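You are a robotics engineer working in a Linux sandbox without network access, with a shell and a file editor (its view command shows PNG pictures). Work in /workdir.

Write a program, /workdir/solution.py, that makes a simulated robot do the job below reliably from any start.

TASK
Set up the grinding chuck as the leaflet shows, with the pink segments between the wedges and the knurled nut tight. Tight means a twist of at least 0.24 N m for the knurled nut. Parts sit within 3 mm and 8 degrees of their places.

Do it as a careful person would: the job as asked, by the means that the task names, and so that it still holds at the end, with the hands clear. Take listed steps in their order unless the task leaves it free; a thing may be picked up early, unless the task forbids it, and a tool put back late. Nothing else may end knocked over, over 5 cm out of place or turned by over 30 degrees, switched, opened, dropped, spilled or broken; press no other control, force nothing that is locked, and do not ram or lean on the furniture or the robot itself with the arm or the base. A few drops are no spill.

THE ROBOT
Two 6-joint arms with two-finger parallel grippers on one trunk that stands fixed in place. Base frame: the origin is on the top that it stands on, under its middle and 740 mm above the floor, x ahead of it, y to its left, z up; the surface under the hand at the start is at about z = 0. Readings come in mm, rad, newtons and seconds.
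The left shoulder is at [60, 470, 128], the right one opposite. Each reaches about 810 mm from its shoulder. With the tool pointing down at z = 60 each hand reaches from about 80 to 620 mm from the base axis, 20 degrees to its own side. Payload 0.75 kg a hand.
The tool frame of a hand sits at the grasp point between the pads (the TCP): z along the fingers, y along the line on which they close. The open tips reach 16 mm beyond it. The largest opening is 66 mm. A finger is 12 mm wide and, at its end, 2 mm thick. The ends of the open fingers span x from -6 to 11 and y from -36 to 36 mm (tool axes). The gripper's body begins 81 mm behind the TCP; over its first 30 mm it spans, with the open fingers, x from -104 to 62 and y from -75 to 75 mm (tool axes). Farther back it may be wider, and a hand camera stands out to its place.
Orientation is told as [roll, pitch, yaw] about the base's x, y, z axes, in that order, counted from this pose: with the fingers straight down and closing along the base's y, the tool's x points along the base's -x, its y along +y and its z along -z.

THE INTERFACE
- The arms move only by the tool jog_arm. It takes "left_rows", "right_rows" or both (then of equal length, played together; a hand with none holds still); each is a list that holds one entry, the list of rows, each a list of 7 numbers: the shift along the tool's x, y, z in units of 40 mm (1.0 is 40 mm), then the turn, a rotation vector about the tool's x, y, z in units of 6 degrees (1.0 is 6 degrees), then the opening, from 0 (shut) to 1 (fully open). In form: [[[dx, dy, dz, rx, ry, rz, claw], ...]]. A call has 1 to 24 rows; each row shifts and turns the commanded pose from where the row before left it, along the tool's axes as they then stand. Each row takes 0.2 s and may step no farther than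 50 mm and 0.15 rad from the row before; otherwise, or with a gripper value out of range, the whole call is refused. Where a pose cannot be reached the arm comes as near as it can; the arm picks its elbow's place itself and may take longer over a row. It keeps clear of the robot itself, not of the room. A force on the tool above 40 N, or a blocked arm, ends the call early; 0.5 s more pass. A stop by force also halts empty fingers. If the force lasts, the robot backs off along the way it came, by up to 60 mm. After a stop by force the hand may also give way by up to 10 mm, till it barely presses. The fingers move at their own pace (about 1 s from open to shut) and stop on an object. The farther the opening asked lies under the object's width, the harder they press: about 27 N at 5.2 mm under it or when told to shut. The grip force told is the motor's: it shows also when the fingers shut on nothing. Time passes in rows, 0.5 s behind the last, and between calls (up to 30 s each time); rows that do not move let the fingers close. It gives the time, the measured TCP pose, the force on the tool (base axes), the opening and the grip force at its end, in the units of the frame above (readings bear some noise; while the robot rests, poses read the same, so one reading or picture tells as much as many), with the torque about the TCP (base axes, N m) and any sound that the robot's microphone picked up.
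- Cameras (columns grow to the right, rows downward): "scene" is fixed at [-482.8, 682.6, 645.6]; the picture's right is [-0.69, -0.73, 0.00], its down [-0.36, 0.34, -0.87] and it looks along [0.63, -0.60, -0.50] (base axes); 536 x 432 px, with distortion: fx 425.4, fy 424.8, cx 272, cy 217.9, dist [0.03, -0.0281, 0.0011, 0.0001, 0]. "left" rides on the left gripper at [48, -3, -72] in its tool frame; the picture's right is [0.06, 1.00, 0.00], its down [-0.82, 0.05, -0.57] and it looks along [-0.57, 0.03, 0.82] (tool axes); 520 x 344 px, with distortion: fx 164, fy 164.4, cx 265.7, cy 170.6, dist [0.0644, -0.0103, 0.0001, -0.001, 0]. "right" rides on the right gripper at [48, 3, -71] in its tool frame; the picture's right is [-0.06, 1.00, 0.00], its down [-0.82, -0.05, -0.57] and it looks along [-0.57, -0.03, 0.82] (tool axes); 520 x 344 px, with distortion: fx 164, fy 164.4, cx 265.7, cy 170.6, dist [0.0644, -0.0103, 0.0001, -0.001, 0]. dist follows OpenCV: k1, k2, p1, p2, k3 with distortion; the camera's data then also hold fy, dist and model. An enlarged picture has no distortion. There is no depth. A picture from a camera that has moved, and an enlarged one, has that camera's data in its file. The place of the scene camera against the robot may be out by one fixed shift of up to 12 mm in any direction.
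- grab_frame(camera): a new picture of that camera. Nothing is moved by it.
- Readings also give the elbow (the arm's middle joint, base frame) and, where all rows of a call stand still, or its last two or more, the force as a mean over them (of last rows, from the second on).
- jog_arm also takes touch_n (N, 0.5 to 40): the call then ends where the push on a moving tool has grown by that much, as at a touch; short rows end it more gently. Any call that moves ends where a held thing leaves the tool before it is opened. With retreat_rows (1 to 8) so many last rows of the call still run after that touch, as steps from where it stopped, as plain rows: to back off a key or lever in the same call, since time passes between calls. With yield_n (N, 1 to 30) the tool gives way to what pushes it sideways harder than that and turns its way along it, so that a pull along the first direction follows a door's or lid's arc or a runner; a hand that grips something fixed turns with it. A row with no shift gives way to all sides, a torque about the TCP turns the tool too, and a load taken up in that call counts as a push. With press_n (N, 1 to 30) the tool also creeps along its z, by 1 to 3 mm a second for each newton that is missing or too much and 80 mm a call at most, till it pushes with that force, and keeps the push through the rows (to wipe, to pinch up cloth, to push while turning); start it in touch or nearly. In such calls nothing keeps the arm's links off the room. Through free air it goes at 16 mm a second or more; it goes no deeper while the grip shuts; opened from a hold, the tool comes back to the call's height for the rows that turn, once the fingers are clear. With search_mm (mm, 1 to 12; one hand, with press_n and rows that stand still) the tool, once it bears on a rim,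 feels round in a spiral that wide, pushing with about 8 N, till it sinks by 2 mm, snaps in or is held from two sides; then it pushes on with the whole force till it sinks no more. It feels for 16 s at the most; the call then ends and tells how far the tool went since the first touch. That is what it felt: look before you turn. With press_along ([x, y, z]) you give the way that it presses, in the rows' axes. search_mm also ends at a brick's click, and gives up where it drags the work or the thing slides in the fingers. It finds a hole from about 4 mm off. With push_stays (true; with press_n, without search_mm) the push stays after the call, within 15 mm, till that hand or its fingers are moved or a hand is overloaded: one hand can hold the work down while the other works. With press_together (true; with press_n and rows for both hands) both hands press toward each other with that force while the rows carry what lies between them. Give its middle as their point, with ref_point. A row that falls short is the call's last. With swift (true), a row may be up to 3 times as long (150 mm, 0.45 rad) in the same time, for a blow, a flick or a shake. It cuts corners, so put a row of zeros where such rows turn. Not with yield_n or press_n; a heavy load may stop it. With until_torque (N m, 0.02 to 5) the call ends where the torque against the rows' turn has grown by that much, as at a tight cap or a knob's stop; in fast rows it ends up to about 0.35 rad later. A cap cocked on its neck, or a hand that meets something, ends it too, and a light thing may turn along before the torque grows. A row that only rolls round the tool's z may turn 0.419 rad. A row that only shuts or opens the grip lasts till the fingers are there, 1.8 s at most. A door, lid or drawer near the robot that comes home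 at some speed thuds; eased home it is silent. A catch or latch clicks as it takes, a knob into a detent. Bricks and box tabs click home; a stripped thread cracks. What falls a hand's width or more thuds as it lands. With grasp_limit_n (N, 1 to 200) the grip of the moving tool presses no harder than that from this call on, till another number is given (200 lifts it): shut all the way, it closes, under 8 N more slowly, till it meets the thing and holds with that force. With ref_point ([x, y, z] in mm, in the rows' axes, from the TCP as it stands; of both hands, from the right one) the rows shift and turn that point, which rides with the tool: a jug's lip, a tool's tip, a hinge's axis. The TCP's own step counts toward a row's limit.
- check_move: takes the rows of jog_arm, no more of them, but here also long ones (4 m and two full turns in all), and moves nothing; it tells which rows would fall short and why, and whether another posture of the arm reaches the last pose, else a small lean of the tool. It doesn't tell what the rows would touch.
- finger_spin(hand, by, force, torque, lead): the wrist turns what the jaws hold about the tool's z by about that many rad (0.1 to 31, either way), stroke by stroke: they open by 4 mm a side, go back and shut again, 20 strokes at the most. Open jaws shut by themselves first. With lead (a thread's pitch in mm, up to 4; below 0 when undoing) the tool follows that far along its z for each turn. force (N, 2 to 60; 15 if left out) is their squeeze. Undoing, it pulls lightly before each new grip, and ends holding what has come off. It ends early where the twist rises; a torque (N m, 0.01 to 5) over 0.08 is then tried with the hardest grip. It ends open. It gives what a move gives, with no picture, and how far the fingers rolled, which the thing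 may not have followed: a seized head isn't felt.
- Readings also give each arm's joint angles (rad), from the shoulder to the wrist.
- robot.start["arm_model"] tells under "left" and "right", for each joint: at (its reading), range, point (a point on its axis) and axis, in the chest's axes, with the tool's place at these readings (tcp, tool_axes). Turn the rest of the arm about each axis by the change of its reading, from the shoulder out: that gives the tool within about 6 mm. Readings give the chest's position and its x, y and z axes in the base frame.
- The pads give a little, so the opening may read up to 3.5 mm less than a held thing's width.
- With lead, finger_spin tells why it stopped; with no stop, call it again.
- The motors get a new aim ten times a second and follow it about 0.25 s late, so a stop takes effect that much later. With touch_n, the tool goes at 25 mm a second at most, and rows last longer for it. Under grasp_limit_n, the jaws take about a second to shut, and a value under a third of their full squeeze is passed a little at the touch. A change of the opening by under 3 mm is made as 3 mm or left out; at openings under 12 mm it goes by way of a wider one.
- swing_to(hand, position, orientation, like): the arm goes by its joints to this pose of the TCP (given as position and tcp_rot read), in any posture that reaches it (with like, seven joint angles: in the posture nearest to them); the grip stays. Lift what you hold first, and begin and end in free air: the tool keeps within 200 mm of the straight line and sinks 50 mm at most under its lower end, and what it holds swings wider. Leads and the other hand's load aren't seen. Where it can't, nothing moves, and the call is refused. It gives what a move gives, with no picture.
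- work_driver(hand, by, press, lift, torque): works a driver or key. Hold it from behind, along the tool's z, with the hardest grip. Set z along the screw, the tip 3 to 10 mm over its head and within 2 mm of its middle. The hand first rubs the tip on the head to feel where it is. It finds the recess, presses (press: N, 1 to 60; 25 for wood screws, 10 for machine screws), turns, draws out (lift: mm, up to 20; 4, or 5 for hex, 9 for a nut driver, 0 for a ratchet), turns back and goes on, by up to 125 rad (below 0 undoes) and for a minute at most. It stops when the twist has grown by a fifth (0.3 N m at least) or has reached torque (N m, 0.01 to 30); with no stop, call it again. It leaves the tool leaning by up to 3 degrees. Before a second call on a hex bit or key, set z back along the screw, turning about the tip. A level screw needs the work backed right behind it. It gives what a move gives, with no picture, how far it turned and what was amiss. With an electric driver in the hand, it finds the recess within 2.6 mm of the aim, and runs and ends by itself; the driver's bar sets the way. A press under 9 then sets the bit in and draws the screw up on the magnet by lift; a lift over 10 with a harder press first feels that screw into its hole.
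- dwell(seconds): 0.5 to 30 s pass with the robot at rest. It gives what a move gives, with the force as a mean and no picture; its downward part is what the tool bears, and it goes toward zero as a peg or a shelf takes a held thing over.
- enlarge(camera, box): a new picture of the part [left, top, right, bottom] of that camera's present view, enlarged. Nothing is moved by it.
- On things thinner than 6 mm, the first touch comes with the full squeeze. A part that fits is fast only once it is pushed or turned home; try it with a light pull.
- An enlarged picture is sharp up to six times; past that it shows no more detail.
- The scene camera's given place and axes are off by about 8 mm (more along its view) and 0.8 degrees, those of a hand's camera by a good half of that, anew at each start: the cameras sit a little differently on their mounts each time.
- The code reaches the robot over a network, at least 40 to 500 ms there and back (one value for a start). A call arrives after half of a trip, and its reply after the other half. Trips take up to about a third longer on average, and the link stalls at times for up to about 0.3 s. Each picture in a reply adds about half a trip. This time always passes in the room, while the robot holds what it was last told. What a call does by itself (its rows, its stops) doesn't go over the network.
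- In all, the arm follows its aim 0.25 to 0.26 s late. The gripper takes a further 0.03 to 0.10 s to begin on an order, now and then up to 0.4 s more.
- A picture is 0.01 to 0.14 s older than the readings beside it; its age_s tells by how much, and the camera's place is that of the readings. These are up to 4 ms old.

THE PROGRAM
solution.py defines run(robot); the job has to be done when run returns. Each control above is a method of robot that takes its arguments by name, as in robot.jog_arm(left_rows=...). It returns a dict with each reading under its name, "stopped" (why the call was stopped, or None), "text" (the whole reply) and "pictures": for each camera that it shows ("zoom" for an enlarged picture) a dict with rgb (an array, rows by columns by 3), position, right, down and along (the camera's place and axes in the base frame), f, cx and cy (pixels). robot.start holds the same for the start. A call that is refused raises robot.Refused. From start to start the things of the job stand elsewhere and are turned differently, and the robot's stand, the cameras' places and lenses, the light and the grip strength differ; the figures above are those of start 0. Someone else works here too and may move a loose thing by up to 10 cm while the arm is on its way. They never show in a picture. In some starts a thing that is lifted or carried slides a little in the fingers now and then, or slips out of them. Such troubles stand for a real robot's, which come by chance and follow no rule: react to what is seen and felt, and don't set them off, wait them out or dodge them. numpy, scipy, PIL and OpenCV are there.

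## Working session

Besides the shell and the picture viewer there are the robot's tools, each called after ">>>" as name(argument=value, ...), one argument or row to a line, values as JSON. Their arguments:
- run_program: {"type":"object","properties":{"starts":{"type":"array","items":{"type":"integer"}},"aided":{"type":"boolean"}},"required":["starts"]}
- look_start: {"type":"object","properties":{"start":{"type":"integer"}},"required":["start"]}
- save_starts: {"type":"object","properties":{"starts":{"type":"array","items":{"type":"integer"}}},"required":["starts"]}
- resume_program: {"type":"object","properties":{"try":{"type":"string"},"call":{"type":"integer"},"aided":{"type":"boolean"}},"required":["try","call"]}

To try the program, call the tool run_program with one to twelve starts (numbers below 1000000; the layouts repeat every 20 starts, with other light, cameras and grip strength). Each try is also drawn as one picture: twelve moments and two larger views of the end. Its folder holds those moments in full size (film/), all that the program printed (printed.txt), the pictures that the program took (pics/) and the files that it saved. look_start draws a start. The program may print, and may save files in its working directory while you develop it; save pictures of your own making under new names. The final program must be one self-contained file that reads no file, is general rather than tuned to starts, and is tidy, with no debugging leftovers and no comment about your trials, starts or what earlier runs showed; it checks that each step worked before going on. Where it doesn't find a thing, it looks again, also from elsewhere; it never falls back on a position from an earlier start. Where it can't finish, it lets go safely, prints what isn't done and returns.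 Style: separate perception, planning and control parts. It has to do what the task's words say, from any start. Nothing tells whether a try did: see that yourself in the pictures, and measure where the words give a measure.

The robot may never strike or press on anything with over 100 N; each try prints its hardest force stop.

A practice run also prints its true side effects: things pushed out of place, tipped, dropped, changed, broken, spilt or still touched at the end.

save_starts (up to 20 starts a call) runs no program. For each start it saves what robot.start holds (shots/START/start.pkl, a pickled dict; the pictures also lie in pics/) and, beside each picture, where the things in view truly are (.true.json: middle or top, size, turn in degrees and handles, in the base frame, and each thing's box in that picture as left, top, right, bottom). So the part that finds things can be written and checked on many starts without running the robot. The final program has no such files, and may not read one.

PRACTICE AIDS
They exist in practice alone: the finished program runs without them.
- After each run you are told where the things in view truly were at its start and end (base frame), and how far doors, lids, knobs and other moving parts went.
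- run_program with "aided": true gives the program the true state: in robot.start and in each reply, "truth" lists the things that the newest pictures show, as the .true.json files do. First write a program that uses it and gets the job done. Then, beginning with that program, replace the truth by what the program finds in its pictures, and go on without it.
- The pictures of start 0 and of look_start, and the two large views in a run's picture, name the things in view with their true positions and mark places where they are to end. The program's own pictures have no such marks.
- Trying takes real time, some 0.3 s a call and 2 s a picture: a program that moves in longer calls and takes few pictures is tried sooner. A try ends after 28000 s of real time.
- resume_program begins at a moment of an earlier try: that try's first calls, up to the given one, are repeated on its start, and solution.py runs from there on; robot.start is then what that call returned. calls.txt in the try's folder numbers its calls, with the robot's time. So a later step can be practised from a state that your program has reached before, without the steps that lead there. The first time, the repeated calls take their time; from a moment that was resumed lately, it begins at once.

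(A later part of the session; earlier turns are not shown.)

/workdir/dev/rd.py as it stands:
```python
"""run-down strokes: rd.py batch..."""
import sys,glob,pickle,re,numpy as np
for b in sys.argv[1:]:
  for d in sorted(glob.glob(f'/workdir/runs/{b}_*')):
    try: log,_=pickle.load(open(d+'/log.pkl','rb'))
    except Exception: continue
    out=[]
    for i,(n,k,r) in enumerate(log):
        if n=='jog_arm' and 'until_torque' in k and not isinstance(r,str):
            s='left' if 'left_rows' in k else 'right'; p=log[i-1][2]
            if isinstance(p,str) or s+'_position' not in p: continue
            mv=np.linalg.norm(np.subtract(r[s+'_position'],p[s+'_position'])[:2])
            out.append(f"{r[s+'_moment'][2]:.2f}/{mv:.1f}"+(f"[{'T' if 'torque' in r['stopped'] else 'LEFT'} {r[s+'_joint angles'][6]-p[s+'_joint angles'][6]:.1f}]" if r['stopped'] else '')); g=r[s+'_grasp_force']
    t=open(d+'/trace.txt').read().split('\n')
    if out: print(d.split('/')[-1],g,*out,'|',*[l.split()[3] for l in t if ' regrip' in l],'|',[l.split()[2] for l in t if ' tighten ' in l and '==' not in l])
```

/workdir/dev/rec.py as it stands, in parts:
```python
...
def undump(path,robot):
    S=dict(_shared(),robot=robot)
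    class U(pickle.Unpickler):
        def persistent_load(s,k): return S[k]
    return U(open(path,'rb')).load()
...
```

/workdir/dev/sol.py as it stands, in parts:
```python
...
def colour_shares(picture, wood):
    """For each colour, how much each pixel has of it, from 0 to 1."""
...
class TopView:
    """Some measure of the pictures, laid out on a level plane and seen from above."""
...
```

>>> run_program(
  starts=[210,211,212,213,214,215,216,217,218,219],
  aided=true,
)

```text
start 210: the program ran to its end; ended at 1191 s after 800 calls; force stops 0; side effects: none; picture: runs/038_start210/film.png
truly, at the start (base frame, mm): steel wedge middle [46.0, -115.0, 11.0], turned 137.0 degrees; grinding segment middle [51.0, 91.0, 32.0], turned -179.0 degrees; steel wedge middle [53.0, -202.0, 11.0], turned 139.0 degrees; grinding segment middle [0.0, 148.0, 32.0], turned -2.0 degrees; steel wedge middle [-2.0, -229.0, 11.0], turned -80.0 degrees; grinding segment middle [48.0, 236.0, 32.0], turned -17.0 degrees; steel wedge middle [204.0, -218.0, 11.0], turned 22.0 degrees; grinding segment middle [101.0, 80.0, 32.0], turned -16.0 degrees; steel wedge middle [67.0, -267.0, 11.0], turned 86.0 degrees; grinding segment middle [159.0, 94.0, 32.0], turned -7.0 degrees; steel wedge middle [228.0, -381.0, 11.0], turned -13.0 degrees; grinding segment middle [-4.0, 222.0, 32.0], turned 18.0 degrees; star clamp middle [203.0, 232.0, 8.0], turned -81.0 degrees; thick washer middle [221.0, -164.0, 4.0], turned -99.0 degrees; knurled nut middle [172.0, -278.0, 8.0], turned -83.0 degrees; leaflet middle [369.0, -131.0, 133.0], turned -87.0 degrees
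truly, at the end (base frame, mm): steel wedge middle [113.0, -79.0, 25.0], turned -149.0 degrees; grinding segment middle [135.0, -100.0, 46.0], turned -120.0 degrees; steel wedge middle [113.0, -20.0, 25.0], turned 150.0 degrees; grinding segment middle [135.0, 1.0, 46.0], turned 120.0 degrees; steel wedge middle [217.0, -80.0, 25.0], turned -30.0 degrees; grinding segment middle [195.0, 2.0, 46.0], turned 60.0 degrees; steel wedge middle [216.0, -20.0, 25.0], turned 29.0 degrees; grinding segment middle [195.0, -102.0, 46.0], turned -60.0 degrees; steel wedge middle [165.0, 10.0, 25.0], turned 90.0 degrees; grinding segment middle [105.0, -50.0, 46.0], turned 180.0 degrees; steel wedge middle [165.0, -110.0, 25.0], turned -90.0 degrees; grinding segment middle [224.0, -50.0, 46.0], turned 0.0 degrees; star clamp middle [165.0, -50.0, 44.0], turned -90.0 degrees; knurled nut middle [165.0, -50.0, 67.0], turned 8.0 degrees; leaflet middle [369.0, -131.0, 133.0], turned -87.0 degrees; chuck body middle [165.0, -50.0, 34.0], turned -90.0 degrees

start 211: the program ran to its end; ended at 346 s after 130 calls; force stops 1, the hardest at 45 N; side effects: none; picture: runs/038_start211/film.png
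truly, at the start (base frame, mm): steel wedge middle [27.0, -133.0, 11.0], turned 3.0 degrees; grinding segment middle [23.0, 87.0, 32.0], turned -20.0 degrees; steel wedge middle [7.0, -245.0, 11.0], turned 142.0 degrees; grinding segment middle [176.0, 186.0, 32.0], turned -66.0 degrees; steel wedge middle [-12.0, -160.0, 11.0], turned 8.0 degrees; grinding segment middle [41.0, 343.0, 32.0], turned -24.0 degrees; steel wedge middle [77.0, -153.0, 11.0], turned 22.0 degrees; grinding segment middle [97.0, 174.0, 32.0], turned -4.0 degrees; steel wedge middle [260.0, -235.0, 11.0], turned -40.0 degrees; grinding segment middle [35.0, 174.0, 32.0], turned 5.0 degrees; steel wedge middle [99.0, -238.0, 11.0], turned 12.0 degrees; grinding segment middle [14.0, 261.0, 32.0], turned 40.0 degrees; star clamp middle [257.0, 308.0, 8.0], turned -14.0 degrees; knurled nut middle [208.0, -200.0, 8.0], turned 12.0 degrees; leaflet middle [394.0, 0.0, 133.0], turned -90.0 degrees; punch case middle [25.0, -695.0, 9.0], turned -2.0 degrees
truly, at the end (base frame, mm): steel wedge middle [27.0, -133.0, 11.0], turned 3.0 degrees; grinding segment middle [23.0, 87.0, 32.0], turned -20.0 degrees; steel wedge middle [7.0, -245.0, 11.0], turned 142.0 degrees; grinding segment middle [176.0, 186.0, 32.0], turned -66.0 degrees; steel wedge middle [-12.0, -160.0, 11.0], turned 8.0 degrees; grinding segment middle [41.0, 343.0, 32.0], turned -24.0 degrees; steel wedge middle [77.0, -153.0, 11.0], turned 22.0 degrees; grinding segment middle [97.0, 174.0, 32.0], turned -4.0 degrees; steel wedge middle [260.0, -235.0, 11.0], turned -40.0 degrees; grinding segment middle [35.0, 174.0, 32.0], turned 5.0 degrees; steel wedge middle [99.0, -238.0, 11.0], turned 12.0 degrees; grinding segment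 middle [14.0, 261.0, 32.0], turned 40.0 degrees; star clamp middle [257.0, 308.0, 8.0], turned -14.0 degrees; thick washer middle [155.0, 136.0, 4.0], turned 113.0 degrees; knurled nut middle [208.0, -200.0, 8.0], turned 12.0 degrees; leaflet middle [373.0, 11.0, 133.0], turned -96.0 degrees
Giving up: the left arm stopped in row 20 (left hand): the force on the tool passed its limit at 45 N (the readings are from after the stop).
Not done: 6 x steel wedge not in place.
Not done: 6 x pink segment not in place.
Not done: 1 x star clamp not in place.
Not done: 1 x thick washer not in place.
Not done: 1 x knurled nut not in place.
Not done: the nut is not known to be tight; it took 0.00 N m.

start 212: the program ran to its end; ended at 947 s after 702 calls; force stops 0; side effects: none; picture: runs/038_start212/film.png
truly, at the start (base frame, mm): steel wedge middle [175.0, -148.0, 11.0], turned -44.0 degrees; grinding segment middle [8.0, 149.0, 32.0], turned -4.0 degrees; steel wedge middle [33.0, -190.0, 11.0], turned 21.0 degrees; grinding segment middle [25.0, 244.0, 32.0], turned 4.0 degrees; steel wedge middle [55.0, -321.0, 11.0], turned -17.0 degrees; grinding segment middle [9.0, 333.0, 32.0], turned 10.0 degrees; steel wedge middle [168.0, -205.0, 11.0], turned 21.0 degrees; grinding segment middle [167.0, 145.0, 32.0], turned -6.0 degrees; steel wedge middle [234.0, -263.0, 11.0], turned -8.0 degrees; grinding segment middle [81.0, 200.0, 32.0], turned 42.0 degrees; steel wedge middle [228.0, -316.0, 11.0], turned 8.0 degrees; grinding segment middle [170.0, 230.0, 32.0], turned 104.0 degrees; star clamp middle [245.0, 367.0, 8.0], turned 128.0 degrees; thick washer middle [79.0, -238.0, 4.0], turned 165.0 degrees; knurled nut middle [218.0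, -211.0, 8.0], turned 170.0 degrees; leaflet middle [373.0, -105.0, 133.0], turned -87.0 degrees
truly, at the end (base frame, mm): steel wedge middle [217.0, 30.0, 25.0], turned 30.0 degrees; grinding segment middle [136.0, 51.0, 46.0], turned 120.0 degrees; steel wedge middle [165.0, 59.0, 25.0], turned 90.0 degrees; grinding segment middle [195.0, 51.0, 46.0], turned 60.0 degrees; steel wedge middle [217.0, -30.0, 25.0], turned -30.0 degrees; grinding segment middle [225.0, 0.0, 46.0], turned 0.0 degrees; steel wedge middle [113.0, -30.0, 25.0], turned -151.0 degrees; grinding segment middle [135.0, -53.0, 46.0], turned -120.0 degrees; steel wedge middle [165.0, -60.0, 25.0], turned -90.0 degrees; grinding segment middle [195.0, -52.0, 46.0], turned -60.0 degrees; steel wedge middle [113.0, 30.0, 25.0], turned 150.0 degrees; grinding segment middle [106.0, 0.0, 46.0], turned 180.0 degrees; star clamp middle [165.0, -1.0, 44.0], turned 90.0 degrees; knurled nut middle [165.0, 0.0, 67.0], turned -75.0 degrees; leaflet middle [373.0, -105.0, 133.0], turned -87.0 degrees; chuck body middle [165.0, 0.0, 34.0], turned -90.0 degrees

start 213: the program ran to its end; ended at 978 s after 654 calls; force stops 0; side effects: none; picture: runs/038_start213/film.png
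truly, at the start (base frame, mm): steel wedge middle [17.0, -103.0, 11.0], turned 1.0 degrees; grinding segment middle [150.0, 240.0, 32.0], turned -1.0 degrees; steel wedge middle [205.0, -204.0, 11.0], turned 0.0 degrees; grinding segment middle [149.0, 173.0, 32.0], turned -32.0 degrees; steel wedge middle [24.0, -237.0, 11.0], turned 25.0 degrees; grinding segment middle [-1.0, 202.0, 32.0], turned 93.0 degrees; steel wedge middle [104.0, -140.0, 11.0], turned -105.0 degrees; grinding segment middle [208.0, 184.0, 32.0], turned -3.0 degrees; steel wedge middle [194.0, -263.0, 11.0], turned -15.0 degrees; grinding segment middle [103.0, 260.0, 32.0], turned 13.0 degrees; steel wedge middle [144.0, -251.0, 11.0], turned 49.0 degrees; grinding segment middle [5.0, 301.0, 32.0], turned -58.0 degrees; star clamp middle [316.0, 330.0, 8.0], turned 75.0 degrees; thick washer middle [269.0, -271.0, 4.0], turned 65.0 degrees; knurled nut middle [228.0, -148.0, 8.0], turned -64.0 degrees
truly, at the end (base frame, mm): steel wedge middle [217.0, -30.0, 25.0], turned -30.0 degrees; grinding segment middle [225.0, -1.0, 46.0], turned 0.0 degrees; steel wedge middle [217.0, 30.0, 25.0], turned 30.0 degrees; grinding segment middle [195.0, 51.0, 46.0], turned 60.0 degrees; steel wedge middle [165.0, 60.0, 25.0], turned 90.0 degrees; grinding segment middle [105.0, -1.0, 46.0], turned -180.0 degrees; steel wedge middle [114.0, 30.0, 25.0], turned 150.0 degrees; grinding segment middle [136.0, -52.0, 46.0], turned -120.0 degrees; steel wedge middle [165.0, -59.0, 25.0], turned -90.0 degrees; grinding segment middle [195.0, -52.0, 46.0], turned -60.0 degrees; steel wedge middle [113.0, -30.0, 25.0], turned -150.0 degrees; grinding segment middle [135.0, 52.0, 46.0], turned 120.0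 degrees; star clamp middle [165.0, -1.0, 44.0], turned 30.0 degrees; thick washer middle [166.0, 0.0, 56.0], turned 66.0 degrees; knurled nut middle [141.0, -114.0, 8.0], turned -164.0 degrees; punch case middle [25.0, -695.0, 9.0], turned -2.0 degrees
Trying again: the right arm stopped in row 8 (right hand): the held thing left the tool.
Trying again: the right arm stopped in row 17 (right hand): the held thing left the tool.
Trying again: the nut is not where it was.
Trying again: the nut is not where it was.
Trying again: the nut is not where it was.
Trying again: the nut is not where it was.
Not done: the nut is not known to be tight; it took 0.00 N m.

start 214: the program ran to its end; ended at 993 s after 737 calls; force stops 0; side effects: none; picture: runs/038_start214/film.png
truly, at the start (base frame, mm): grinding segment middle [34.0, 78.0, 32.0], turned -15.0 degrees; steel wedge middle [172.0, -209.0, 11.0], turned -1.0 degrees; grinding segment middle [20.0, 244.0, 32.0], turned 12.0 degrees; steel wedge middle [58.0, -254.0, 11.0], turned 19.0 degrees; grinding segment middle [155.0, 237.0, 32.0], turned 5.0 degrees; steel wedge middle [112.0, -124.0, 11.0], turned -125.0 degrees; grinding segment middle [206.0, 182.0, 32.0], turned -109.0 degrees; steel wedge middle [168.0, -124.0, 11.0], turned -28.0 degrees; grinding segment middle [25.0, 179.0, 32.0], turned -24.0 degrees; steel wedge middle [130.0, -297.0, 11.0], turned -19.0 degrees; grinding segment middle [158.0, 332.0, 32.0], turned -8.0 degrees; star clamp middle [270.0, 332.0, 8.0], turned 113.0 degrees; thick washer middle [276.0, -318.0, 4.0], turned -20.0 degrees; knurled nut middle [228.0, -242.0, 8.0], turned -75.0 degrees
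truly, at the end (base frame, mm): steel wedge middle [217.0, -31.0, 25.0], turned -30.0 degrees; grinding segment middle [225.0, -1.0, 46.0], turned -1.0 degrees; steel wedge middle [113.0, 30.0, 25.0], turned 150.0 degrees; grinding segment middle [135.0, -53.0, 46.0], turned -120.0 degrees; steel wedge middle [113.0, -30.0, 25.0], turned -149.0 degrees; grinding segment middle [136.0, 52.0, 46.0], turned 120.0 degrees; steel wedge middle [217.0, 29.0, 25.0], turned 30.0 degrees; grinding segment middle [105.0, 1.0, 46.0], turned 180.0 degrees; steel wedge middle [165.0, 60.0, 25.0], turned 90.0 degrees; grinding segment middle [195.0, 51.0, 46.0], turned 60.0 degrees; steel wedge middle [165.0, -60.0, 25.0], turned -90.0 degrees; grinding segment middle [194.0, -51.0, 46.0], turned -60.0 degrees; star clamp middle [165.0, 0.0, 44.0], turned 29.0 degrees; knurled nut middle [165.0, 0.0, 67.0], turned 36.0 degrees; leaflet middle [385.0, -12.0, 133.0], turned -94.0 degrees; chuck body middle [165.0, 0.0, 34.0], turned -90.0 degrees
Trying again: the steel wedge is not where it was.

start 215: the program ran to its end; ended at 958 s after 800 calls; force stops 0; side effects: none; picture: runs/038_start215/film.png
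truly, at the start (base frame, mm): steel wedge middle [165.0, -112.0, 11.0], turned 137.0 degrees; grinding segment middle [5.0, 159.0, 32.0], turned -8.0 degrees; steel wedge middle [67.0, -179.0, 11.0], turned 30.0 degrees; grinding segment middle [0.0, 96.0, 32.0], turned 3.0 degrees; steel wedge middle [10.0, -260.0, 11.0], turned 33.0 degrees; grinding segment middle [-9.0, 317.0, 32.0], turned 4.0 degrees; steel wedge middle [107.0, -126.0, 11.0], turned 13.0 degrees; grinding segment middle [145.0, 214.0, 32.0], turned -4.0 degrees; steel wedge middle [240.0, -193.0, 11.0], turned 27.0 degrees; grinding segment middle [138.0, 148.0, 32.0], turned 31.0 degrees; steel wedge middle [170.0, -183.0, 11.0], turned -32.0 degrees; grinding segment middle [83.0, 238.0, 32.0], turned 40.0 degrees; star clamp middle [236.0, 293.0, 8.0], turned 92.0 degrees; thick washer middle [41.0, -68.0, 4.0], turned -14.0 degrees; knurled nut middle [264.0, -290.0, 8.0], turned -62.0 degrees; leaflet middle [384.0, -20.0, 133.0], turned -92.0 degrees
truly, at the end (base frame, mm): steel wedge middle [113.0, -29.0, 25.0], turned -150.0 degrees; grinding segment middle [134.0, -52.0, 46.0], turned -120.0 degrees; steel wedge middle [113.0, 30.0, 25.0], turned 150.0 degrees; grinding segment middle [225.0, 0.0, 46.0], turned -1.0 degrees; steel wedge middle [165.0, 60.0, 25.0], turned 90.0 degrees; grinding segment middle [196.0, 51.0, 46.0], turned 60.0 degrees; steel wedge middle [165.0, -59.0, 25.0], turned -90.0 degrees; grinding segment middle [195.0, -52.0, 46.0], turned -60.0 degrees; steel wedge middle [217.0, -30.0, 25.0], turned -31.0 degrees; grinding segment middle [135.0, 52.0, 46.0], turned 119.0 degrees; steel wedge middle [217.0, 29.0, 25.0], turned 30.0 degrees; grinding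 segment middle [105.0, 0.0, 46.0], turned -180.0 degrees; star clamp middle [165.0, 1.0, 44.0], turned 30.0 degrees; knurled nut middle [165.0, 0.0, 67.0], turned 20.0 degrees; leaflet middle [384.0, -20.0, 133.0], turned -92.0 degrees; chuck body middle [165.0, 0.0, 34.0], turned -90.0 degrees
Trying again: the steel wedge is not where it was.

start 216: the program ran to its end; ended at 1069 s after 768 calls; force stops 0; side effects: none; picture: runs/038_start216/film.png
truly, at the start (base frame, mm): steel wedge middle [21.0, -192.0, 11.0], turned 19.0 degrees; grinding segment middle [136.0, 237.0, 32.0], turned 10.0 degrees; steel wedge middle [188.0, -199.0, 11.0], turned -18.0 degrees; grinding segment middle [-4.0, 159.0, 32.0], turned -40.0 degrees; steel wedge middle [86.0, -267.0, 11.0], turned 15.0 degrees; grinding segment middle [10.0, 225.0, 32.0], turned 12.0 degrees; steel wedge middle [185.0, -133.0, 11.0], turned 34.0 degrees; grinding segment middle [194.0, 199.0, 32.0], turned -112.0 degrees; steel wedge middle [119.0, -196.0, 11.0], turned 18.0 degrees; grinding segment middle [135.0, 153.0, 32.0], turned -8.0 degrees; steel wedge middle [74.0, -205.0, 11.0], turned 161.0 degrees; grinding segment middle [60.0, 311.0, 32.0], turned 21.0 degrees; star clamp middle [246.0, 369.0, 8.0], turned -59.0 degrees; thick washer middle [195.0, -321.0, 4.0], turned -59.0 degrees; knurled nut middle [181.0, -269.0, 8.0], turned -80.0 degrees; leaflet middle [390.0, -71.0, 133.0], turned -88.0 degrees
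truly, at the end (base frame, mm): steel wedge middle [165.0, -60.0, 25.0], turned -90.0 degrees; grinding segment middle [194.0, -52.0, 46.0], turned -60.0 degrees; steel wedge middle [165.0, 60.0, 25.0], turned 90.0 degrees; grinding segment middle [224.0, 1.0, 46.0], turned 0.0 degrees; steel wedge middle [217.0, -29.0, 25.0], turned -30.0 degrees; grinding segment middle [135.0, 52.0, 46.0], turned 120.0 degrees; steel wedge middle [113.0, 30.0, 25.0], turned 150.0 degrees; grinding segment middle [105.0, -1.0, 46.0], turned -180.0 degrees; steel wedge middle [216.0, 30.0, 25.0], turned 30.0 degrees; grinding segment middle [195.0, 52.0, 46.0], turned 60.0 degrees; steel wedge middle [113.0, -30.0, 25.0], turned -150.0 degrees; grinding segment middle [135.0, -52.0, 46.0], turned -120.0 degrees; star clamp middle [165.0, 0.0, 44.0], turned -90.0 degrees; knurled nut middle [165.0, 0.0, 67.0], turned 30.0 degrees; leaflet middle [390.0, -71.0, 133.0], turned -88.0 degrees; chuck body middle [165.0, 0.0, 34.0], turned -90.0 degrees
Trying again: the steel wedge is not where it was.

start 217: the program ran to its end; ended at 955 s after 757 calls; force stops 0; side effects: none; picture: runs/038_start217/film.png
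truly, at the start (base frame, mm): steel wedge middle [52.0, -82.0, 11.0], turned -37.0 degrees; grinding segment middle [14.0, 82.0, 32.0], turned -10.0 degrees; steel wedge middle [189.0, -259.0, 11.0], turned -25.0 degrees; grinding segment middle [24.0, 172.0, 32.0], turned 21.0 degrees; steel wedge middle [45.0, -297.0, 11.0], turned -178.0 degrees; grinding segment middle [35.0, 254.0, 32.0], turned -25.0 degrees; steel wedge middle [220.0, -141.0, 11.0], turned -78.0 degrees; grinding segment middle [97.0, 124.0, 32.0], turned -23.0 degrees; steel wedge middle [80.0, -211.0, 11.0], turned -11.0 degrees; grinding segment middle [98.0, 200.0, 32.0], turned 3.0 degrees; steel wedge middle [33.0, -207.0, 11.0], turned -5.0 degrees; grinding segment middle [23.0, 328.0, 32.0], turned -8.0 degrees; star clamp middle [201.0, 213.0, 8.0], turned -92.0 degrees; thick washer middle [310.0, -286.0, 4.0], turned -127.0 degrees; knurled nut middle [245.0, -260.0, 8.0], turned -86.0 degrees
truly, at the end (base frame, mm): steel wedge middle [217.0, -30.0, 25.0], turned -31.0 degrees; grinding segment middle [225.0, 0.0, 46.0], turned 0.0 degrees; steel wedge middle [165.0, -60.0, 25.0], turned -90.0 degrees; grinding segment middle [107.0, 0.0, 46.0], turned -180.0 degrees; steel wedge middle [114.0, 30.0, 25.0], turned 151.0 degrees; grinding segment middle [195.0, 52.0, 46.0], turned 60.0 degrees; steel wedge middle [113.0, -30.0, 25.0], turned -150.0 degrees; grinding segment middle [135.0, -53.0, 46.0], turned -120.0 degrees; steel wedge middle [165.0, 60.0, 25.0], turned 90.0 degrees; grinding segment middle [136.0, 52.0, 46.0], turned 120.0 degrees; steel wedge middle [217.0, 30.0, 25.0], turned 29.0 degrees; grinding segment middle [196.0, -52.0, 46.0], turned -60.0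 degrees; star clamp middle [165.0, -1.0, 44.0], turned -90.0 degrees; knurled nut middle [165.0, 0.0, 67.0], turned 21.0 degrees; leaflet middle [390.0, 18.0, 133.0], turned -89.0 degrees; chuck body middle [165.0, 0.0, 34.0], turned -90.0 degrees

start 218: the program ran to its end; ended at 846 s after 673 calls; force stops 0; side effects: none; picture: runs/038_start218/film.png
truly, at the start (base frame, mm): steel wedge middle [37.0, -118.0, 11.0], turned 26.0 degrees; grinding segment middle [14.0, 114.0, 32.0], turned -109.0 degrees; steel wedge middle [45.0, -232.0, 11.0], turned 14.0 degrees; grinding segment middle [44.0, 180.0, 32.0], turned -25.0 degrees; steel wedge middle [3.0, -204.0, 11.0], turned 2.0 degrees; grinding segment middle [-10.0, 195.0, 32.0], turned -27.0 degrees; steel wedge middle [178.0, -169.0, 11.0], turned 20.0 degrees; grinding segment middle [143.0, 131.0, 32.0], turned 3.0 degrees; steel wedge middle [229.0, -150.0, 11.0], turned -125.0 degrees; grinding segment middle [204.0, 135.0, 32.0], turned -18.0 degrees; steel wedge middle [143.0, -310.0, 11.0], turned -60.0 degrees; grinding segment middle [0.0, 259.0, 32.0], turned -21.0 degrees; star clamp middle [198.0, 247.0, 8.0], turned 0.0 degrees; thick washer middle [205.0, -246.0, 4.0], turned 168.0 degrees; knurled nut middle [262.0, -242.0, 8.0], turned -69.0 degrees; leaflet middle [387.0, 30.0, 133.0], turned -88.0 degrees
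truly, at the end (base frame, mm): steel wedge middle [217.0, 30.0, 25.0], turned 30.0 degrees; grinding segment middle [105.0, 0.0, 46.0], turned -180.0 degrees; steel wedge middle [165.0, 60.0, 25.0], turned 90.0 degrees; grinding segment middle [195.0, 52.0, 46.0], turned 60.0 degrees; steel wedge middle [165.0, -60.0, 25.0], turned -90.0 degrees; grinding segment middle [195.0, -51.0, 46.0], turned -60.0 degrees; steel wedge middle [114.0, 30.0, 25.0], turned 150.0 degrees; grinding segment middle [135.0, 52.0, 46.0], turned 120.0 degrees; steel wedge middle [113.0, -30.0, 25.0], turned -149.0 degrees; grinding segment middle [225.0, -1.0, 46.0], turned 0.0 degrees; steel wedge middle [216.0, -30.0, 25.0], turned -30.0 degrees; grinding segment middle [134.0, -51.0, 46.0], turned -120.0 degrees; star clamp middle [165.0, 1.0, 44.0], turned -29.0 degrees; thick washer middle [164.0, 1.0, 56.0], turned 166.0 degrees; knurled nut middle [165.0, 0.0, 67.0], turned 32.0 degrees; leaflet middle [387.0, 30.0, 133.0], turned -88.0 degrees

start 219: the program ran to its end; ended at 979 s after 715 calls; force stops 0; side effects: none; picture: runs/038_start219/film.png
truly, at the start (base frame, mm): steel wedge middle [47.0, -170.0, 11.0], turned -43.0 degrees; grinding segment middle [148.0, 143.0, 32.0], turned -11.0 degrees; steel wedge middle [-13.0, -125.0, 11.0], turned 7.0 degrees; grinding segment middle [-3.0, 241.0, 32.0], turned -37.0 degrees; steel wedge middle [-2.0, -293.0, 11.0], turned 39.0 degrees; grinding segment middle [27.0, 314.0, 32.0], turned -12.0 degrees; steel wedge middle [47.0, -108.0, 11.0], turned 26.0 degrees; grinding segment middle [-4.0, 90.0, 32.0], turned -27.0 degrees; steel wedge middle [181.0, -260.0, 11.0], turned 144.0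 degrees; grinding segment middle [95.0, 191.0, 32.0], turned 14.0 degrees; steel wedge middle [201.0, -331.0, 11.0], turned -4.0 degrees; grinding segment middle [159.0, 223.0, 32.0], turned 2.0 degrees; star clamp middle [226.0, 365.0, 8.0], turned 79.0 degrees; thick washer middle [187.0, -203.0, 4.0], turned 145.0 degrees; knurled nut middle [198.0, -136.0, 8.0], turned -146.0 degrees
truly, at the end (base frame, mm): steel wedge middle [113.0, 29.0, 25.0], turned 150.0 degrees; grinding segment middle [105.0, -2.0, 46.0], turned 180.0 degrees; steel wedge middle [217.0, -31.0, 25.0], turned -30.0 degrees; grinding segment middle [195.0, 50.0, 46.0], turned 60.0 degrees; steel wedge middle [165.0, -61.0, 25.0], turned -91.0 degrees; grinding segment middle [134.0, -54.0, 46.0], turned -120.0 degrees; steel wedge middle [217.0, 29.0, 25.0], turned 30.0 degrees; grinding segment middle [225.0, -2.0, 46.0], turned 0.0 degrees; steel wedge middle [113.0, -31.0, 25.0], turned -150.0 degrees; grinding segment middle [135.0, 50.0, 46.0], turned 120.0 degrees; steel wedge middle [165.0, 58.0, 25.0], turned 90.0 degrees; grinding segment middle [195.0, -53.0, 46.0], turned -60.0 degrees; star clamp middle [165.0, -2.0, 44.0], turned 30.0 degrees; knurled nut middle [165.0, -1.0, 67.0], turned -39.0 degrees; leaflet middle [377.0, -21.0, 133.0], turned -89.0 degrees; chuck body middle [165.0, -1.0, 34.0], turned -90.0 degrees
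```

```bash
cd /workdir; cat runs/038_start211/trace.txt | cut -c1-200; echo; sed -n '/== knurled/,$p' runs/038_start213/trace.txt | cut -c1-170 | grep -v "seat segment"; cd dev; python3 rd.py 038 | cut -c1-330; grep -c FAIL /tmp/u6.txt; wc -l /tmp/u6.txt
```

```text
77  take_in - + wed(4,-245)
77  take_in - + wed(97,-237) wed(258,-233) nut(205,-198) wed(75,-152) wed(-14,-160)
77  take_in - + wed(24,-132)
77  take_in - + seg(9,261) seg(35,342)
77  take_in - + seg(30,175)
77  take_in - + seg(91,174) seg(18,87)
77 chuck [159.9   1.3   0.    0.    0.    0.4] leaflet [155.7 174.7   0.   -0.1  -0.  -24.3] 12 wed(4,-245) wed(258,-233) nut(205,-198) wed(-14,-160) wed(97,-237) wed(75,-152) wed(24,-132) seg(35,342)
77  search ['pink segment', 'star clamp', 'thick washer']
127  take_in - + was(473,173) was(454,177) was(411,95)
127  examine washer [472.8 172.5  11.6] lean 54 low 0.0 flat False
128  STOP stopped in row 20 (left hand): the force on the tool passed its limit at 45 [1.1, -2.2, 0.1] [437.  145.5 265.9]
128 TROUBLE in travel : the left arm stopped in row 20 (left hand): the force on the tool passed its limit at 45 N (the readings are from after the stop) score 0.0
130 end t 346 cpu 136

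563 == knurled nut right seat 0 tilt 1 0 width 32 from [ 230.4 -147.8    7.7] up 1.0 t 799
567  part 0.81 [-0.4  0.1 -0.2 -0.2  0.3 -0.5]
570  part 0.8 [-0.2  0.2 -0.6 -0.1  0.2 -1.1]
578  held 0.85 [-0.2 -0.2 -0.7 -0.1  0.2  0. ] 31.0
579  STOP stopped in row 8 (right hand): the held thing left the tool; the commanded  [4.5, 11.2, 3.9] [ 229.1 -142.1  116.2]
579 TROUBLE in travel : the right arm stopped in row 8 (right hand): the held thing left the tool score 0.85
579  recover 0.0 True
582  search ['knurled nut']
585  take_in - + nut(224,-146)
585  examine nut [ 224.3 -146.2    7.6] lean 1 low 0.0 flat True
592   -> nut [ 223.9 -146.4    7.6] lean 0 low -0.0 flat True 0.83 TRUTH [222.0, -147.0, 8.0] 0
592 == knurled nut right seat 0 tilt 0 0 width 32 from [ 223.9 -146.4    7.6] up 1.0 t 852
596  part 0.85 [-0.4  0.3 -0.3 -0.1  0.1 -0.8]
599  part 0.81 [-0.5  0.  -0.5 -0.1 -0.   0.1]
605  held 0.85 [-0.   0.3 -0.4  0.   0.1  0.1] 31.3
606  STOP stopped in row 17 (right hand): the held thing left the tool; the commanded [1.1, 1.4, -0.3] [209.3 -83.1 121.7]
606 TROUBLE in travel : the right arm stopped in row 17 (right hand): the held thing left the tool score 0.85
606  recover 0.0 True
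611  inspect 0.55 [167.2   0.1  -0.5   0.3   0.1   0.4]
611  seat nut 0 True 0.43 277 [ 0.   0.4 -9.   0.2  0.5  0.8]
611 == run_down t 885
615 TROUBLE in run_down : the nut is not where it was score 0.22
621  inspect 0.55 [166.9   0.2  -0.6   0.4   0.2   0.3]
621 == run_down t 906
625 TROUBLE in run_down : the nut is not where it was score 0.22
631  inspect 0.54 [167.3   0.1  -0.6   0.4   0.1   0.4]
631 == run_down t 927
635 TROUBLE in run_down : the nut is not where it was score 0.23
641  inspect 0.55 [166.9   0.4  -0.7   0.4   0.1   0.3]
641 == run_down t 947
645 TROUBLE in run_down : the nut is not where it was score 0.25
651  inspect 0.54 [167.1   0.2  -0.7   0.3   0.1   0.3]
654 end t 978 cpu 49
038_start210 29.5 0.00/0.4 0.06/0.4 0.05/0.7 0.02/0.5 0.03/0.2 0.00/0.2 0.07/0.1 0.08/0.1 0.11/0.2 0.09/0.1 0.09/0.1 0.09/0.2 0.06/0.2 0.06/0.2 0.05/0.2 0.16/0.2 0.22/0.3 | 6.15 4.46 3.23 1.88 0.43 -0.48 -0.37 -0.43 -0.4 | ['0.244', '0.295', '0.297', '0.292']
038_start212 33.0 0.06/0.1 0.01/0.2 0.02/0.0 0.03/0.1 -0.02/0.1 0.00/0.2 0.02/0.2 0.11/0.1 0.10/0.1 0.04/0.1 0.05/0.4 0.11/0.1 0.05/0.1 0.08/0.2 0.06/0.1 0.09/0.3 0.26/0.4 | 5.86 4.64 3.37 2.1 0.6 -0.5 | ['0.365']
038_start214 23.4 0.03/0.2 0.08/0.4 0.10/0.2 0.14/0.5 0.06/0.4 0.07/0.4 0.07/0.4 0.06/0.5 0.06/0.4 0.08/0.4 0.09/0.4 0.10/0.5 0.05/0.4 0.06/0.4 0.10/0.5 0.09/0.3 0.23/0.6 | 6.24 4.73 3.5 2.09 0.57 0.71 | ['0.312']
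038_start215 21.3 0.06/0.1 0.01/0.0 0.03/0.4 0.01/0.1 0.04/0.1 0.03/0.1 -0.01/0.2 0.02/0.1 0.02/0.2 0.01/0.3 0.03/0.1 0.07/0.6 0.04/0.2 0.12/0.2 0.09/0.2 0.12/0.3 0.24/0.3 | 6.01 4.77 3.28 2.18 0.6 -0.43 -0.62 -0.42 -0.43 | ['0.244', '0.232', '0.25', '0.208']
038_start216 32.5 0.03/0.4 0.03/0.2 0.02/0.3 0.09/0.2 0.08/0.0 0.09/0.1 0.04/0.0 0.08/0.1 0.06/0.0 0.05/0.0 0.09/0.0 0.08/0.1 0.09/0.0 0.05/0.0 0.09/0.1 0.17/0.0 0.28/0.2 | 6.02 4.57 3.47 1.95 0.49 -0.19 | ['0.384']
038_start217 24.3 0.06/0.5 0.01/0.6 0.09/0.5 0.04/0.1 0.08/0.0 0.09/0.1 0.03/0.1 0.02/0.1 -0.01/0.0 0.04/0.0 0.05/0.1 0.07/0.0 0.02/0.3 0.01/0.0 0.13/0.0 0.20/0.0 0.22/1.2 | 6.1 4.65 3.43 1.92 0.66 0.03 -0.31 -0.34 -0.47 | ['0.262', '0.254', '0.27', '0.385']
038_start218 33.2 0.04/0.2 0.09/0.5 0.02/0.1 0.05/0.2 0.03/0.1 0.02/0.1 0.03/0.1 0.06/0.1 0.01/0.1 0.06/0.1 0.08/0.1 0.06/0.5 0.08/0.1 0.09/0.0 0.06/0.1 0.16/0.1 0.31/0.1 | 6.09 4.82 3.58 2.23 0.78 -0.26 | ['0.361']
038_start219 33.1 0.00/0.1 -0.01/0.1 0.03/0.6 0.04/0.3 0.08/0.0 0.02/0.1 0.09/0.0 0.03/0.0 0.03/0.0 0.11/0.1 0.08/0.0 0.03/0.0 0.07/0.0 0.05/0.0 0.06/0.0 0.14/0.0 0.28/0.3 | 6.38 4.78 3.45 2.49 1.05 -0.02 | ['0.41']
0
20 /tmp/u6.txt
```

View /workdir/runs/038_start211/film.png

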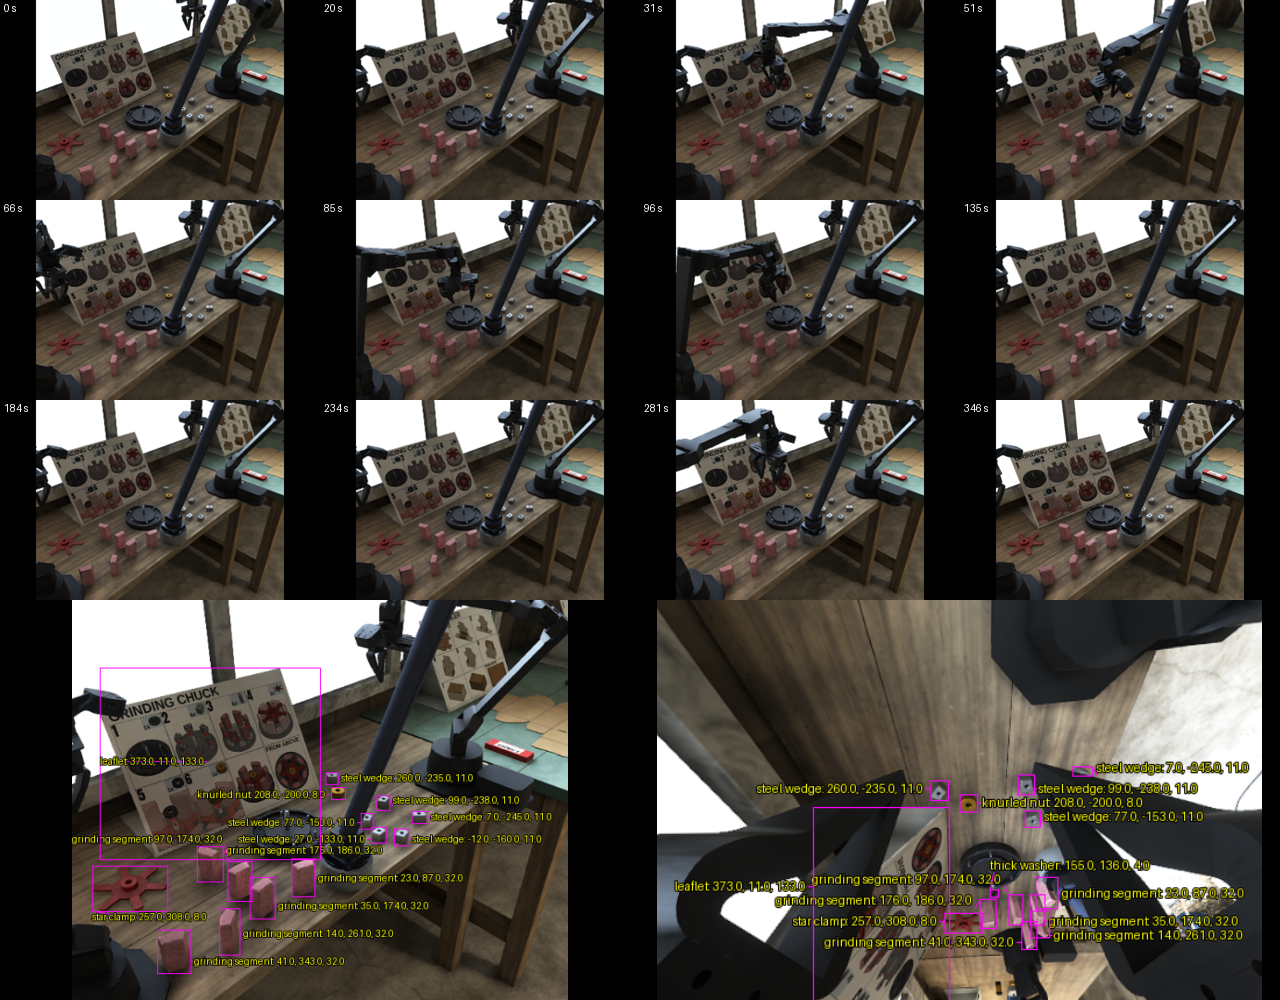

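```bash
cd /workdir/dev; cat tq.py | head -30; cat rec.py; ls ../runs/*/survey.pkl | wc -l; ls ../runs | tr '\n' ' '
```

```text
import sys,pickle,numpy as np
for d in sys.argv[1:]:
    log,_=pickle.load(open(f'/workdir/runs/{d}/log.pkl','rb')); print(d); cur=[]
    def flush():
        if len(cur)>4:
            print('  call',cur[0][0],'N',cur[-1][5],'nut yaw',cur[0][4],'->',cur[-1][4],'gap',cur[4][6],'->',cur[-1][6])
            print('   M  ',' '.join(f'{c[1]*100:3.0f}' for c in cur[:36])); print('   dq ',' '.join(f'{c[2]*1000:3.0f}' for c in cur[:36])); print('   yaw',' '.join(f'{c[4]-cur[0][4]:3.0f}' for c in cur[:36])); print('   off',' '.join(f'{np.linalg.norm(c[3]-cur[4][3]):3.1f}' for c in cur[:36]))
        cur.clear()
    for i,(n,k,r) in enumerate(log):
        if n!='jog_arm' or isinstance(r,str): continue
        s='left' if 'left_rows' in k else 'right'; rows=np.array(k[s+'_rows'][0])
        if len(rows)==1 and 0.5<abs(rows[0,5])<0.8 and np.abs(rows[0,:3]).max()<.01:
            q=r[s+'_joint angles'][6]*(1 if s=='right' else -1)
            if not cur: base=q; cmd=0
            else: cmd+=rows[0,5]*np.radians(6)
            nut=[t for t in r.get('truth') or [] if 'nut' in t['name']]
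            cur.append((i,r[s+'_moment'][2],cmd-(q-base),np.array(r[s+'_position'][:2]),nut[0]['yaw'] if nut else 0,r[s+'_grasp_force'],r[s+'_finger_gap']))
        elif not(len(rows)==2 and rows[0,6]==0): flush()
"""Recording proxy and replay for development."""
import pickle, cv2, numpy as np, time
def pack(r):
    r=dict(r)
    if r.get('pictures'): r['pictures']={k:dict(p,rgb=cv2.imencode('.webp',p['rgb'],[cv2.IMWRITE_WEBP_QUALITY,101])[1] if LOSSLESS=='webp' else cv2.imencode('.png',p['rgb'],[cv2.IMWRITE_PNG_COMPRESSION,1])[1]) for k,p in r['pictures'].items()}
    return r
LOSSLESS='png'
def unpack(r):
    r=dict(r)
    if r.get('pictures'): r['pictures']={k:dict(p,rgb=cv2.imdecode(p['rgb'],cv2.IMREAD_COLOR)) for k,p in r['pictures'].items()}
    return r
class Recorder:
    def __init__(s,robot):
        s._r=robot; s.start=robot.start; s.Refused=robot.Refused; s.log=[('start',{},pack(robot.start))]; s.notes=[]; s.truth=robot.start.get('truth'); s.now=0
    def note(s,kind,**d): s.notes.append(dict(d,kind=kind,call=len(s.log)-1))
    def __getattr__(s,name):
        f=getattr(s._r,name)
        def call(**k):
            try: r=f(**k)
            except s.Refused as e: s.log.append((name,k,str(e))); raise
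            s.log.append((name,k,pack(r))); s.truth=r.get('truth',s.truth); s.now=r.get('time_s',s.now); s.reply=r; return r
        return call
    def save(s): pickle.dump((s.log,s.notes),open('log.pkl','wb'))
class Diverged(BaseException): pass
class Replay:
    class Refused(Exception): pass
    def __init__(s,path,strict=True):
        s.log,s.old=pickle.load(open(path,'rb')); s.start=unpack(s.log[0][2]); s.i=0; s.notes=[]; s.strict=strict; s.now=0; s.truth=None
    def note(s,kind,**d): s.notes.append(dict(d,kind=kind,call=s.i))
    def __getattr__(s,name):
        def call(**k):
            s.i+=1
            if s.i>=len(s.log) or s.log[s.i][0]!=name: raise Diverged(f'call {s.i}: {name}')
            r=s.log[s.i][2]
            if isinstance(r,str): raise s.Refused(r)
            s.now=r.get('time_s',s.now); s.reply=r; s.truth=r.get('truth',s.truth)
            return unpack(r)
        return call
def _shared():
    import sol
    d={f'k{i}':k for i,k in enumerate(sol.KINDS)}
    for i,k in enumerate(sol.KINDS):
        d[f's{i}']=k.solid
    return d
def dump(obj,path):
    S={id(v):k for k,v in _shared().items()}
    class P(pickle.Pickler):
        def persistent_id(s,o): return 'robot' if isinstance(o,(Recorder,Replay)) else S.get(id(o))
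    with open(path,'wb') as f: P(f).dump(obj)
def undump(path,robot):
    S=dict(_shared(),robot=robot)
    class U(pickle.Unpickler):
        def persistent_load(s,k): return S[k]
    return U(open(path,'rb')).load()
def slim():
    import sol
    sol.Picture.__getstate__=lambda s:dict(rgb=cv2.imencode('.png',s.rgb)[1],f=s.f[0],fy=s.f[1],cx=s.centre[0]+.5,cy=s.centre[1]+.5)
    sol.Picture.__setstate__=lambda s,d:s.__init__(dict(d,rgb=cv2.imdecode(d['rgb'],1))) if 'cx' in d else s.__dict__.update(d)
slim()
64
002_start0 003_start0 004_start0 004_start3 005_start0 006_start0 006_start3 007_start0 008_start0 009_start1 009_start3 010_start22 010_start25 010_start26 010_start27 010_start29 010_start30 010_start34 010_start35 010_start37 010_start38 011_start40 011_start42 011_start44 011_start48 011_start51 011_start57 012_start56 013_start56 014_start56 015_start56 016_start56 017_start60 017_start61 017_start64 017_start68 018_start61 019_start61 020_start60 020_start61 020_start64 020_start68 020_start83 020_start86 020_start94 020_start97 021_start103 021_start106 021_start114 022_start121 023_start140 023_start142 023_start144 023_start145 023_start147 023_start148 023_start149 023_start150 023_start151 023_start152 024_start148 024_start150 024_start153 024_start155 024_start156 024_start157 024_start158 024_start159 024_start161 024_start61 025_start61 026_start1 026_start22 026_start3 027_start25 027_start27 027_start29 027_start30 028_start22 028_start34 028_start35 028_start37 028_start38 029_start22 030_start37 031_start35 032_start40 032_start42 032_start44 032_start48 032_start51 032_start56 033_start44 034_start51 035_start200 035_start201 035_start202 035_start203 035_start204 035_start205 035_start206 035_start207 035_start208 035_start209 036_start204 037_start204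 038_start210 038_start211 038_start212 038_start213 038_start214 038_start215 038_start216 038_start217 038_start218 038_start219 
```

```bash
cd /workdir/dev; rm -rf ../runs/038*/pics; cat > lf.py <<'EOF'
from st import *
L,shots=rec.undump(f'/workdir/runs/{sys.argv[1]}/survey.pkl',None); shots=shots[:8]; woods=L.wood
print([np.round(v,2).tolist() for v in woods.values()])
view = TopView(shots, 0, lambda shot, p: np.clip(3.5 * (0.9 - colour_shares(p, woods[shot.calibration])["wood"]), 0, 1))
ims=[np.dstack([view.values*255*view.known+60*(1-view.known)]*3),np.dstack([TopView(shots,0,lambda s,p:p.rgb[...,c]).values for c in(2,1,0)])]
ims=[cv2.resize(np.rot90(i.transpose(1,0,2),2).astype(np.uint8),None,fx=2,fy=2) for i in ims]
cv2.imwrite('/workdir/v/a.png',np.hstack(ims))
EOF
python3 lf.py 038_start211; python3 tq.py 038_start215 038_start217 | cut -c1-170
```

```text
[[0.07999999821186066, -0.05999999865889549], [0.4399999976158142, -0.05000000074505806]]
038_start215
  call 707 N 21.2 nut yaw 41.0 -> 27.0 gap 31.1 -> 30.8
   M     9   5   8  -1  13  13  26  24  29  25  34  26  29  22  20   5
   dq    0  -3  -0  -1   8   5  11  13  16  13  22  20  20   9  13   5
   yaw   0   0   0   0   0  -1  -2  -3  -6  -8 -10 -13 -13 -13 -13 -14
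   off 1.4 1.4 1.4 0.7 0.0 0.1 0.2 0.4 0.6 0.9 1.3 1.5 2.3 3.5 4.0 5.0
  call 729 N 21.2 nut yaw 27.0 -> 25.0 gap 31.5 -> 30.4
   M     7   6   7   6  19  20  18  26  22  17  20  34  35  14  22  25   7
   dq    0  -1   3  -0  13   7  11  15  14  14  12  19  23  15  11  13   5
   yaw   0   0   0   0   0   0   0   0   0   0  -1  -1  -1  -2  -2  -2  -2
   off 0.6 0.5 0.5 0.5 0.0 0.0 0.1 0.1 0.1 0.1 0.1 0.4 1.5 2.4 3.3 4.0 5.2
  call 752 N 21.2 nut yaw 25.0 -> 23.0 gap 31.5 -> 30.8
   M     9   8   7   4  24  17  15  21  28  24  16  29  36  31  12  20  23
   dq    0  -3  -2   2  13  12   4  15  17  13  13  16  20  14   7  11  19
   yaw   0   0   0   0   0   0   0  -1  -1  -1  -1  -1  -2  -2  -2  -2  -2
   off 0.8 0.8 0.8 0.8 0.0 0.1 0.2 0.6 0.6 0.4 0.3 0.3 1.1 2.1 3.1 3.9 4.7
  call 775 N 21.1 nut yaw 23.0 -> 20.0 gap 31.5 -> 31.1
   M     4   6   4   7  25  21  16  18  21  26  15  19  22  31  25  19  19
   dq    0   2   1  -0  11  17  11   4  10  16  10   9  15  17  16  13  16
   yaw   0   0   0   0  -1  -1  -1  -1  -1  -1  -1  -2  -2  -2  -2  -2  -3
   off 0.8 0.7 0.8 0.8 0.0 0.3 0.2 0.2 0.4 0.2 0.1 0.1 0.7 1.3 2.3 3.1 4.2
038_start217
  call 675 N 24.3 nut yaw 42.0 -> 29.0 gap 31.0 -> 30.8
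   M     7   6   7   3  23  28  29  21  19  27  32  35  29  16  27  37
   dq    0  -3  -0  -3  10  12  15  12   7  15  16  11  17   5  16  21
   yaw   0   0   0   0  -1  -4  -7  -7  -8  -8  -9 -11 -12 -12 -12 -13
   off 0.3 0.4 0.4 0.7 0.0 0.0 0.0 0.1 0.0 0.2 1.2 1.3 2.2 3.2 4.2 4.7
  call 696 N 24.0 nut yaw 29.0 -> 27.0 gap 31.2 -> 30.8
   M     5  -2   8   6  22  21  25  28  27  22  30  25  34  14  20  30
   dq    0  -3   3  -4  13  12  19  18  15  11  18  19  18   5  12  18
   yaw   0   0   0   0   0   0   0   0  -1  -1  -1  -1  -2  -2  -2  -2
   off 0.1 0.2 0.4 0.5 0.0 0.1 0.2 0.2 0.1 0.2 0.2 0.9 1.3 2.4 3.3 4.1
  call 718 N 24.1 nut yaw 27.0 -> 23.0 gap 31.2 -> 30.6
   M     0  10  11   7  36  23  20  22  33  27  28  31  37  34  27  19  33  13
   dq    0  -0   1  -2  15  10   9  13  14  13   8  16  16  15  13   6  14   8
   yaw   0   0   0   0   0  -1  -1  -1  -1  -1  -2  -2  -2  -3  -3  -3  -3  -4
   off 0.5 0.2 0.4 0.6 0.0 0.1 0.1 0.1 0.1 0.1 0.0 0.1 0.8 1.4 2.2 3.3 3.8 5.0
  call 741 N 23.5 nut yaw 23.0 -> 21.0 gap 31.2 -> 31.2
   M    -1   4   7   0  41  40  42
   dq    0   6   5   2  22  26  25
   yaw   0   0   0   0   0  -1  -2
   off 0.6 1.6 1.0 1.7 0.0 0.6 1.7
```

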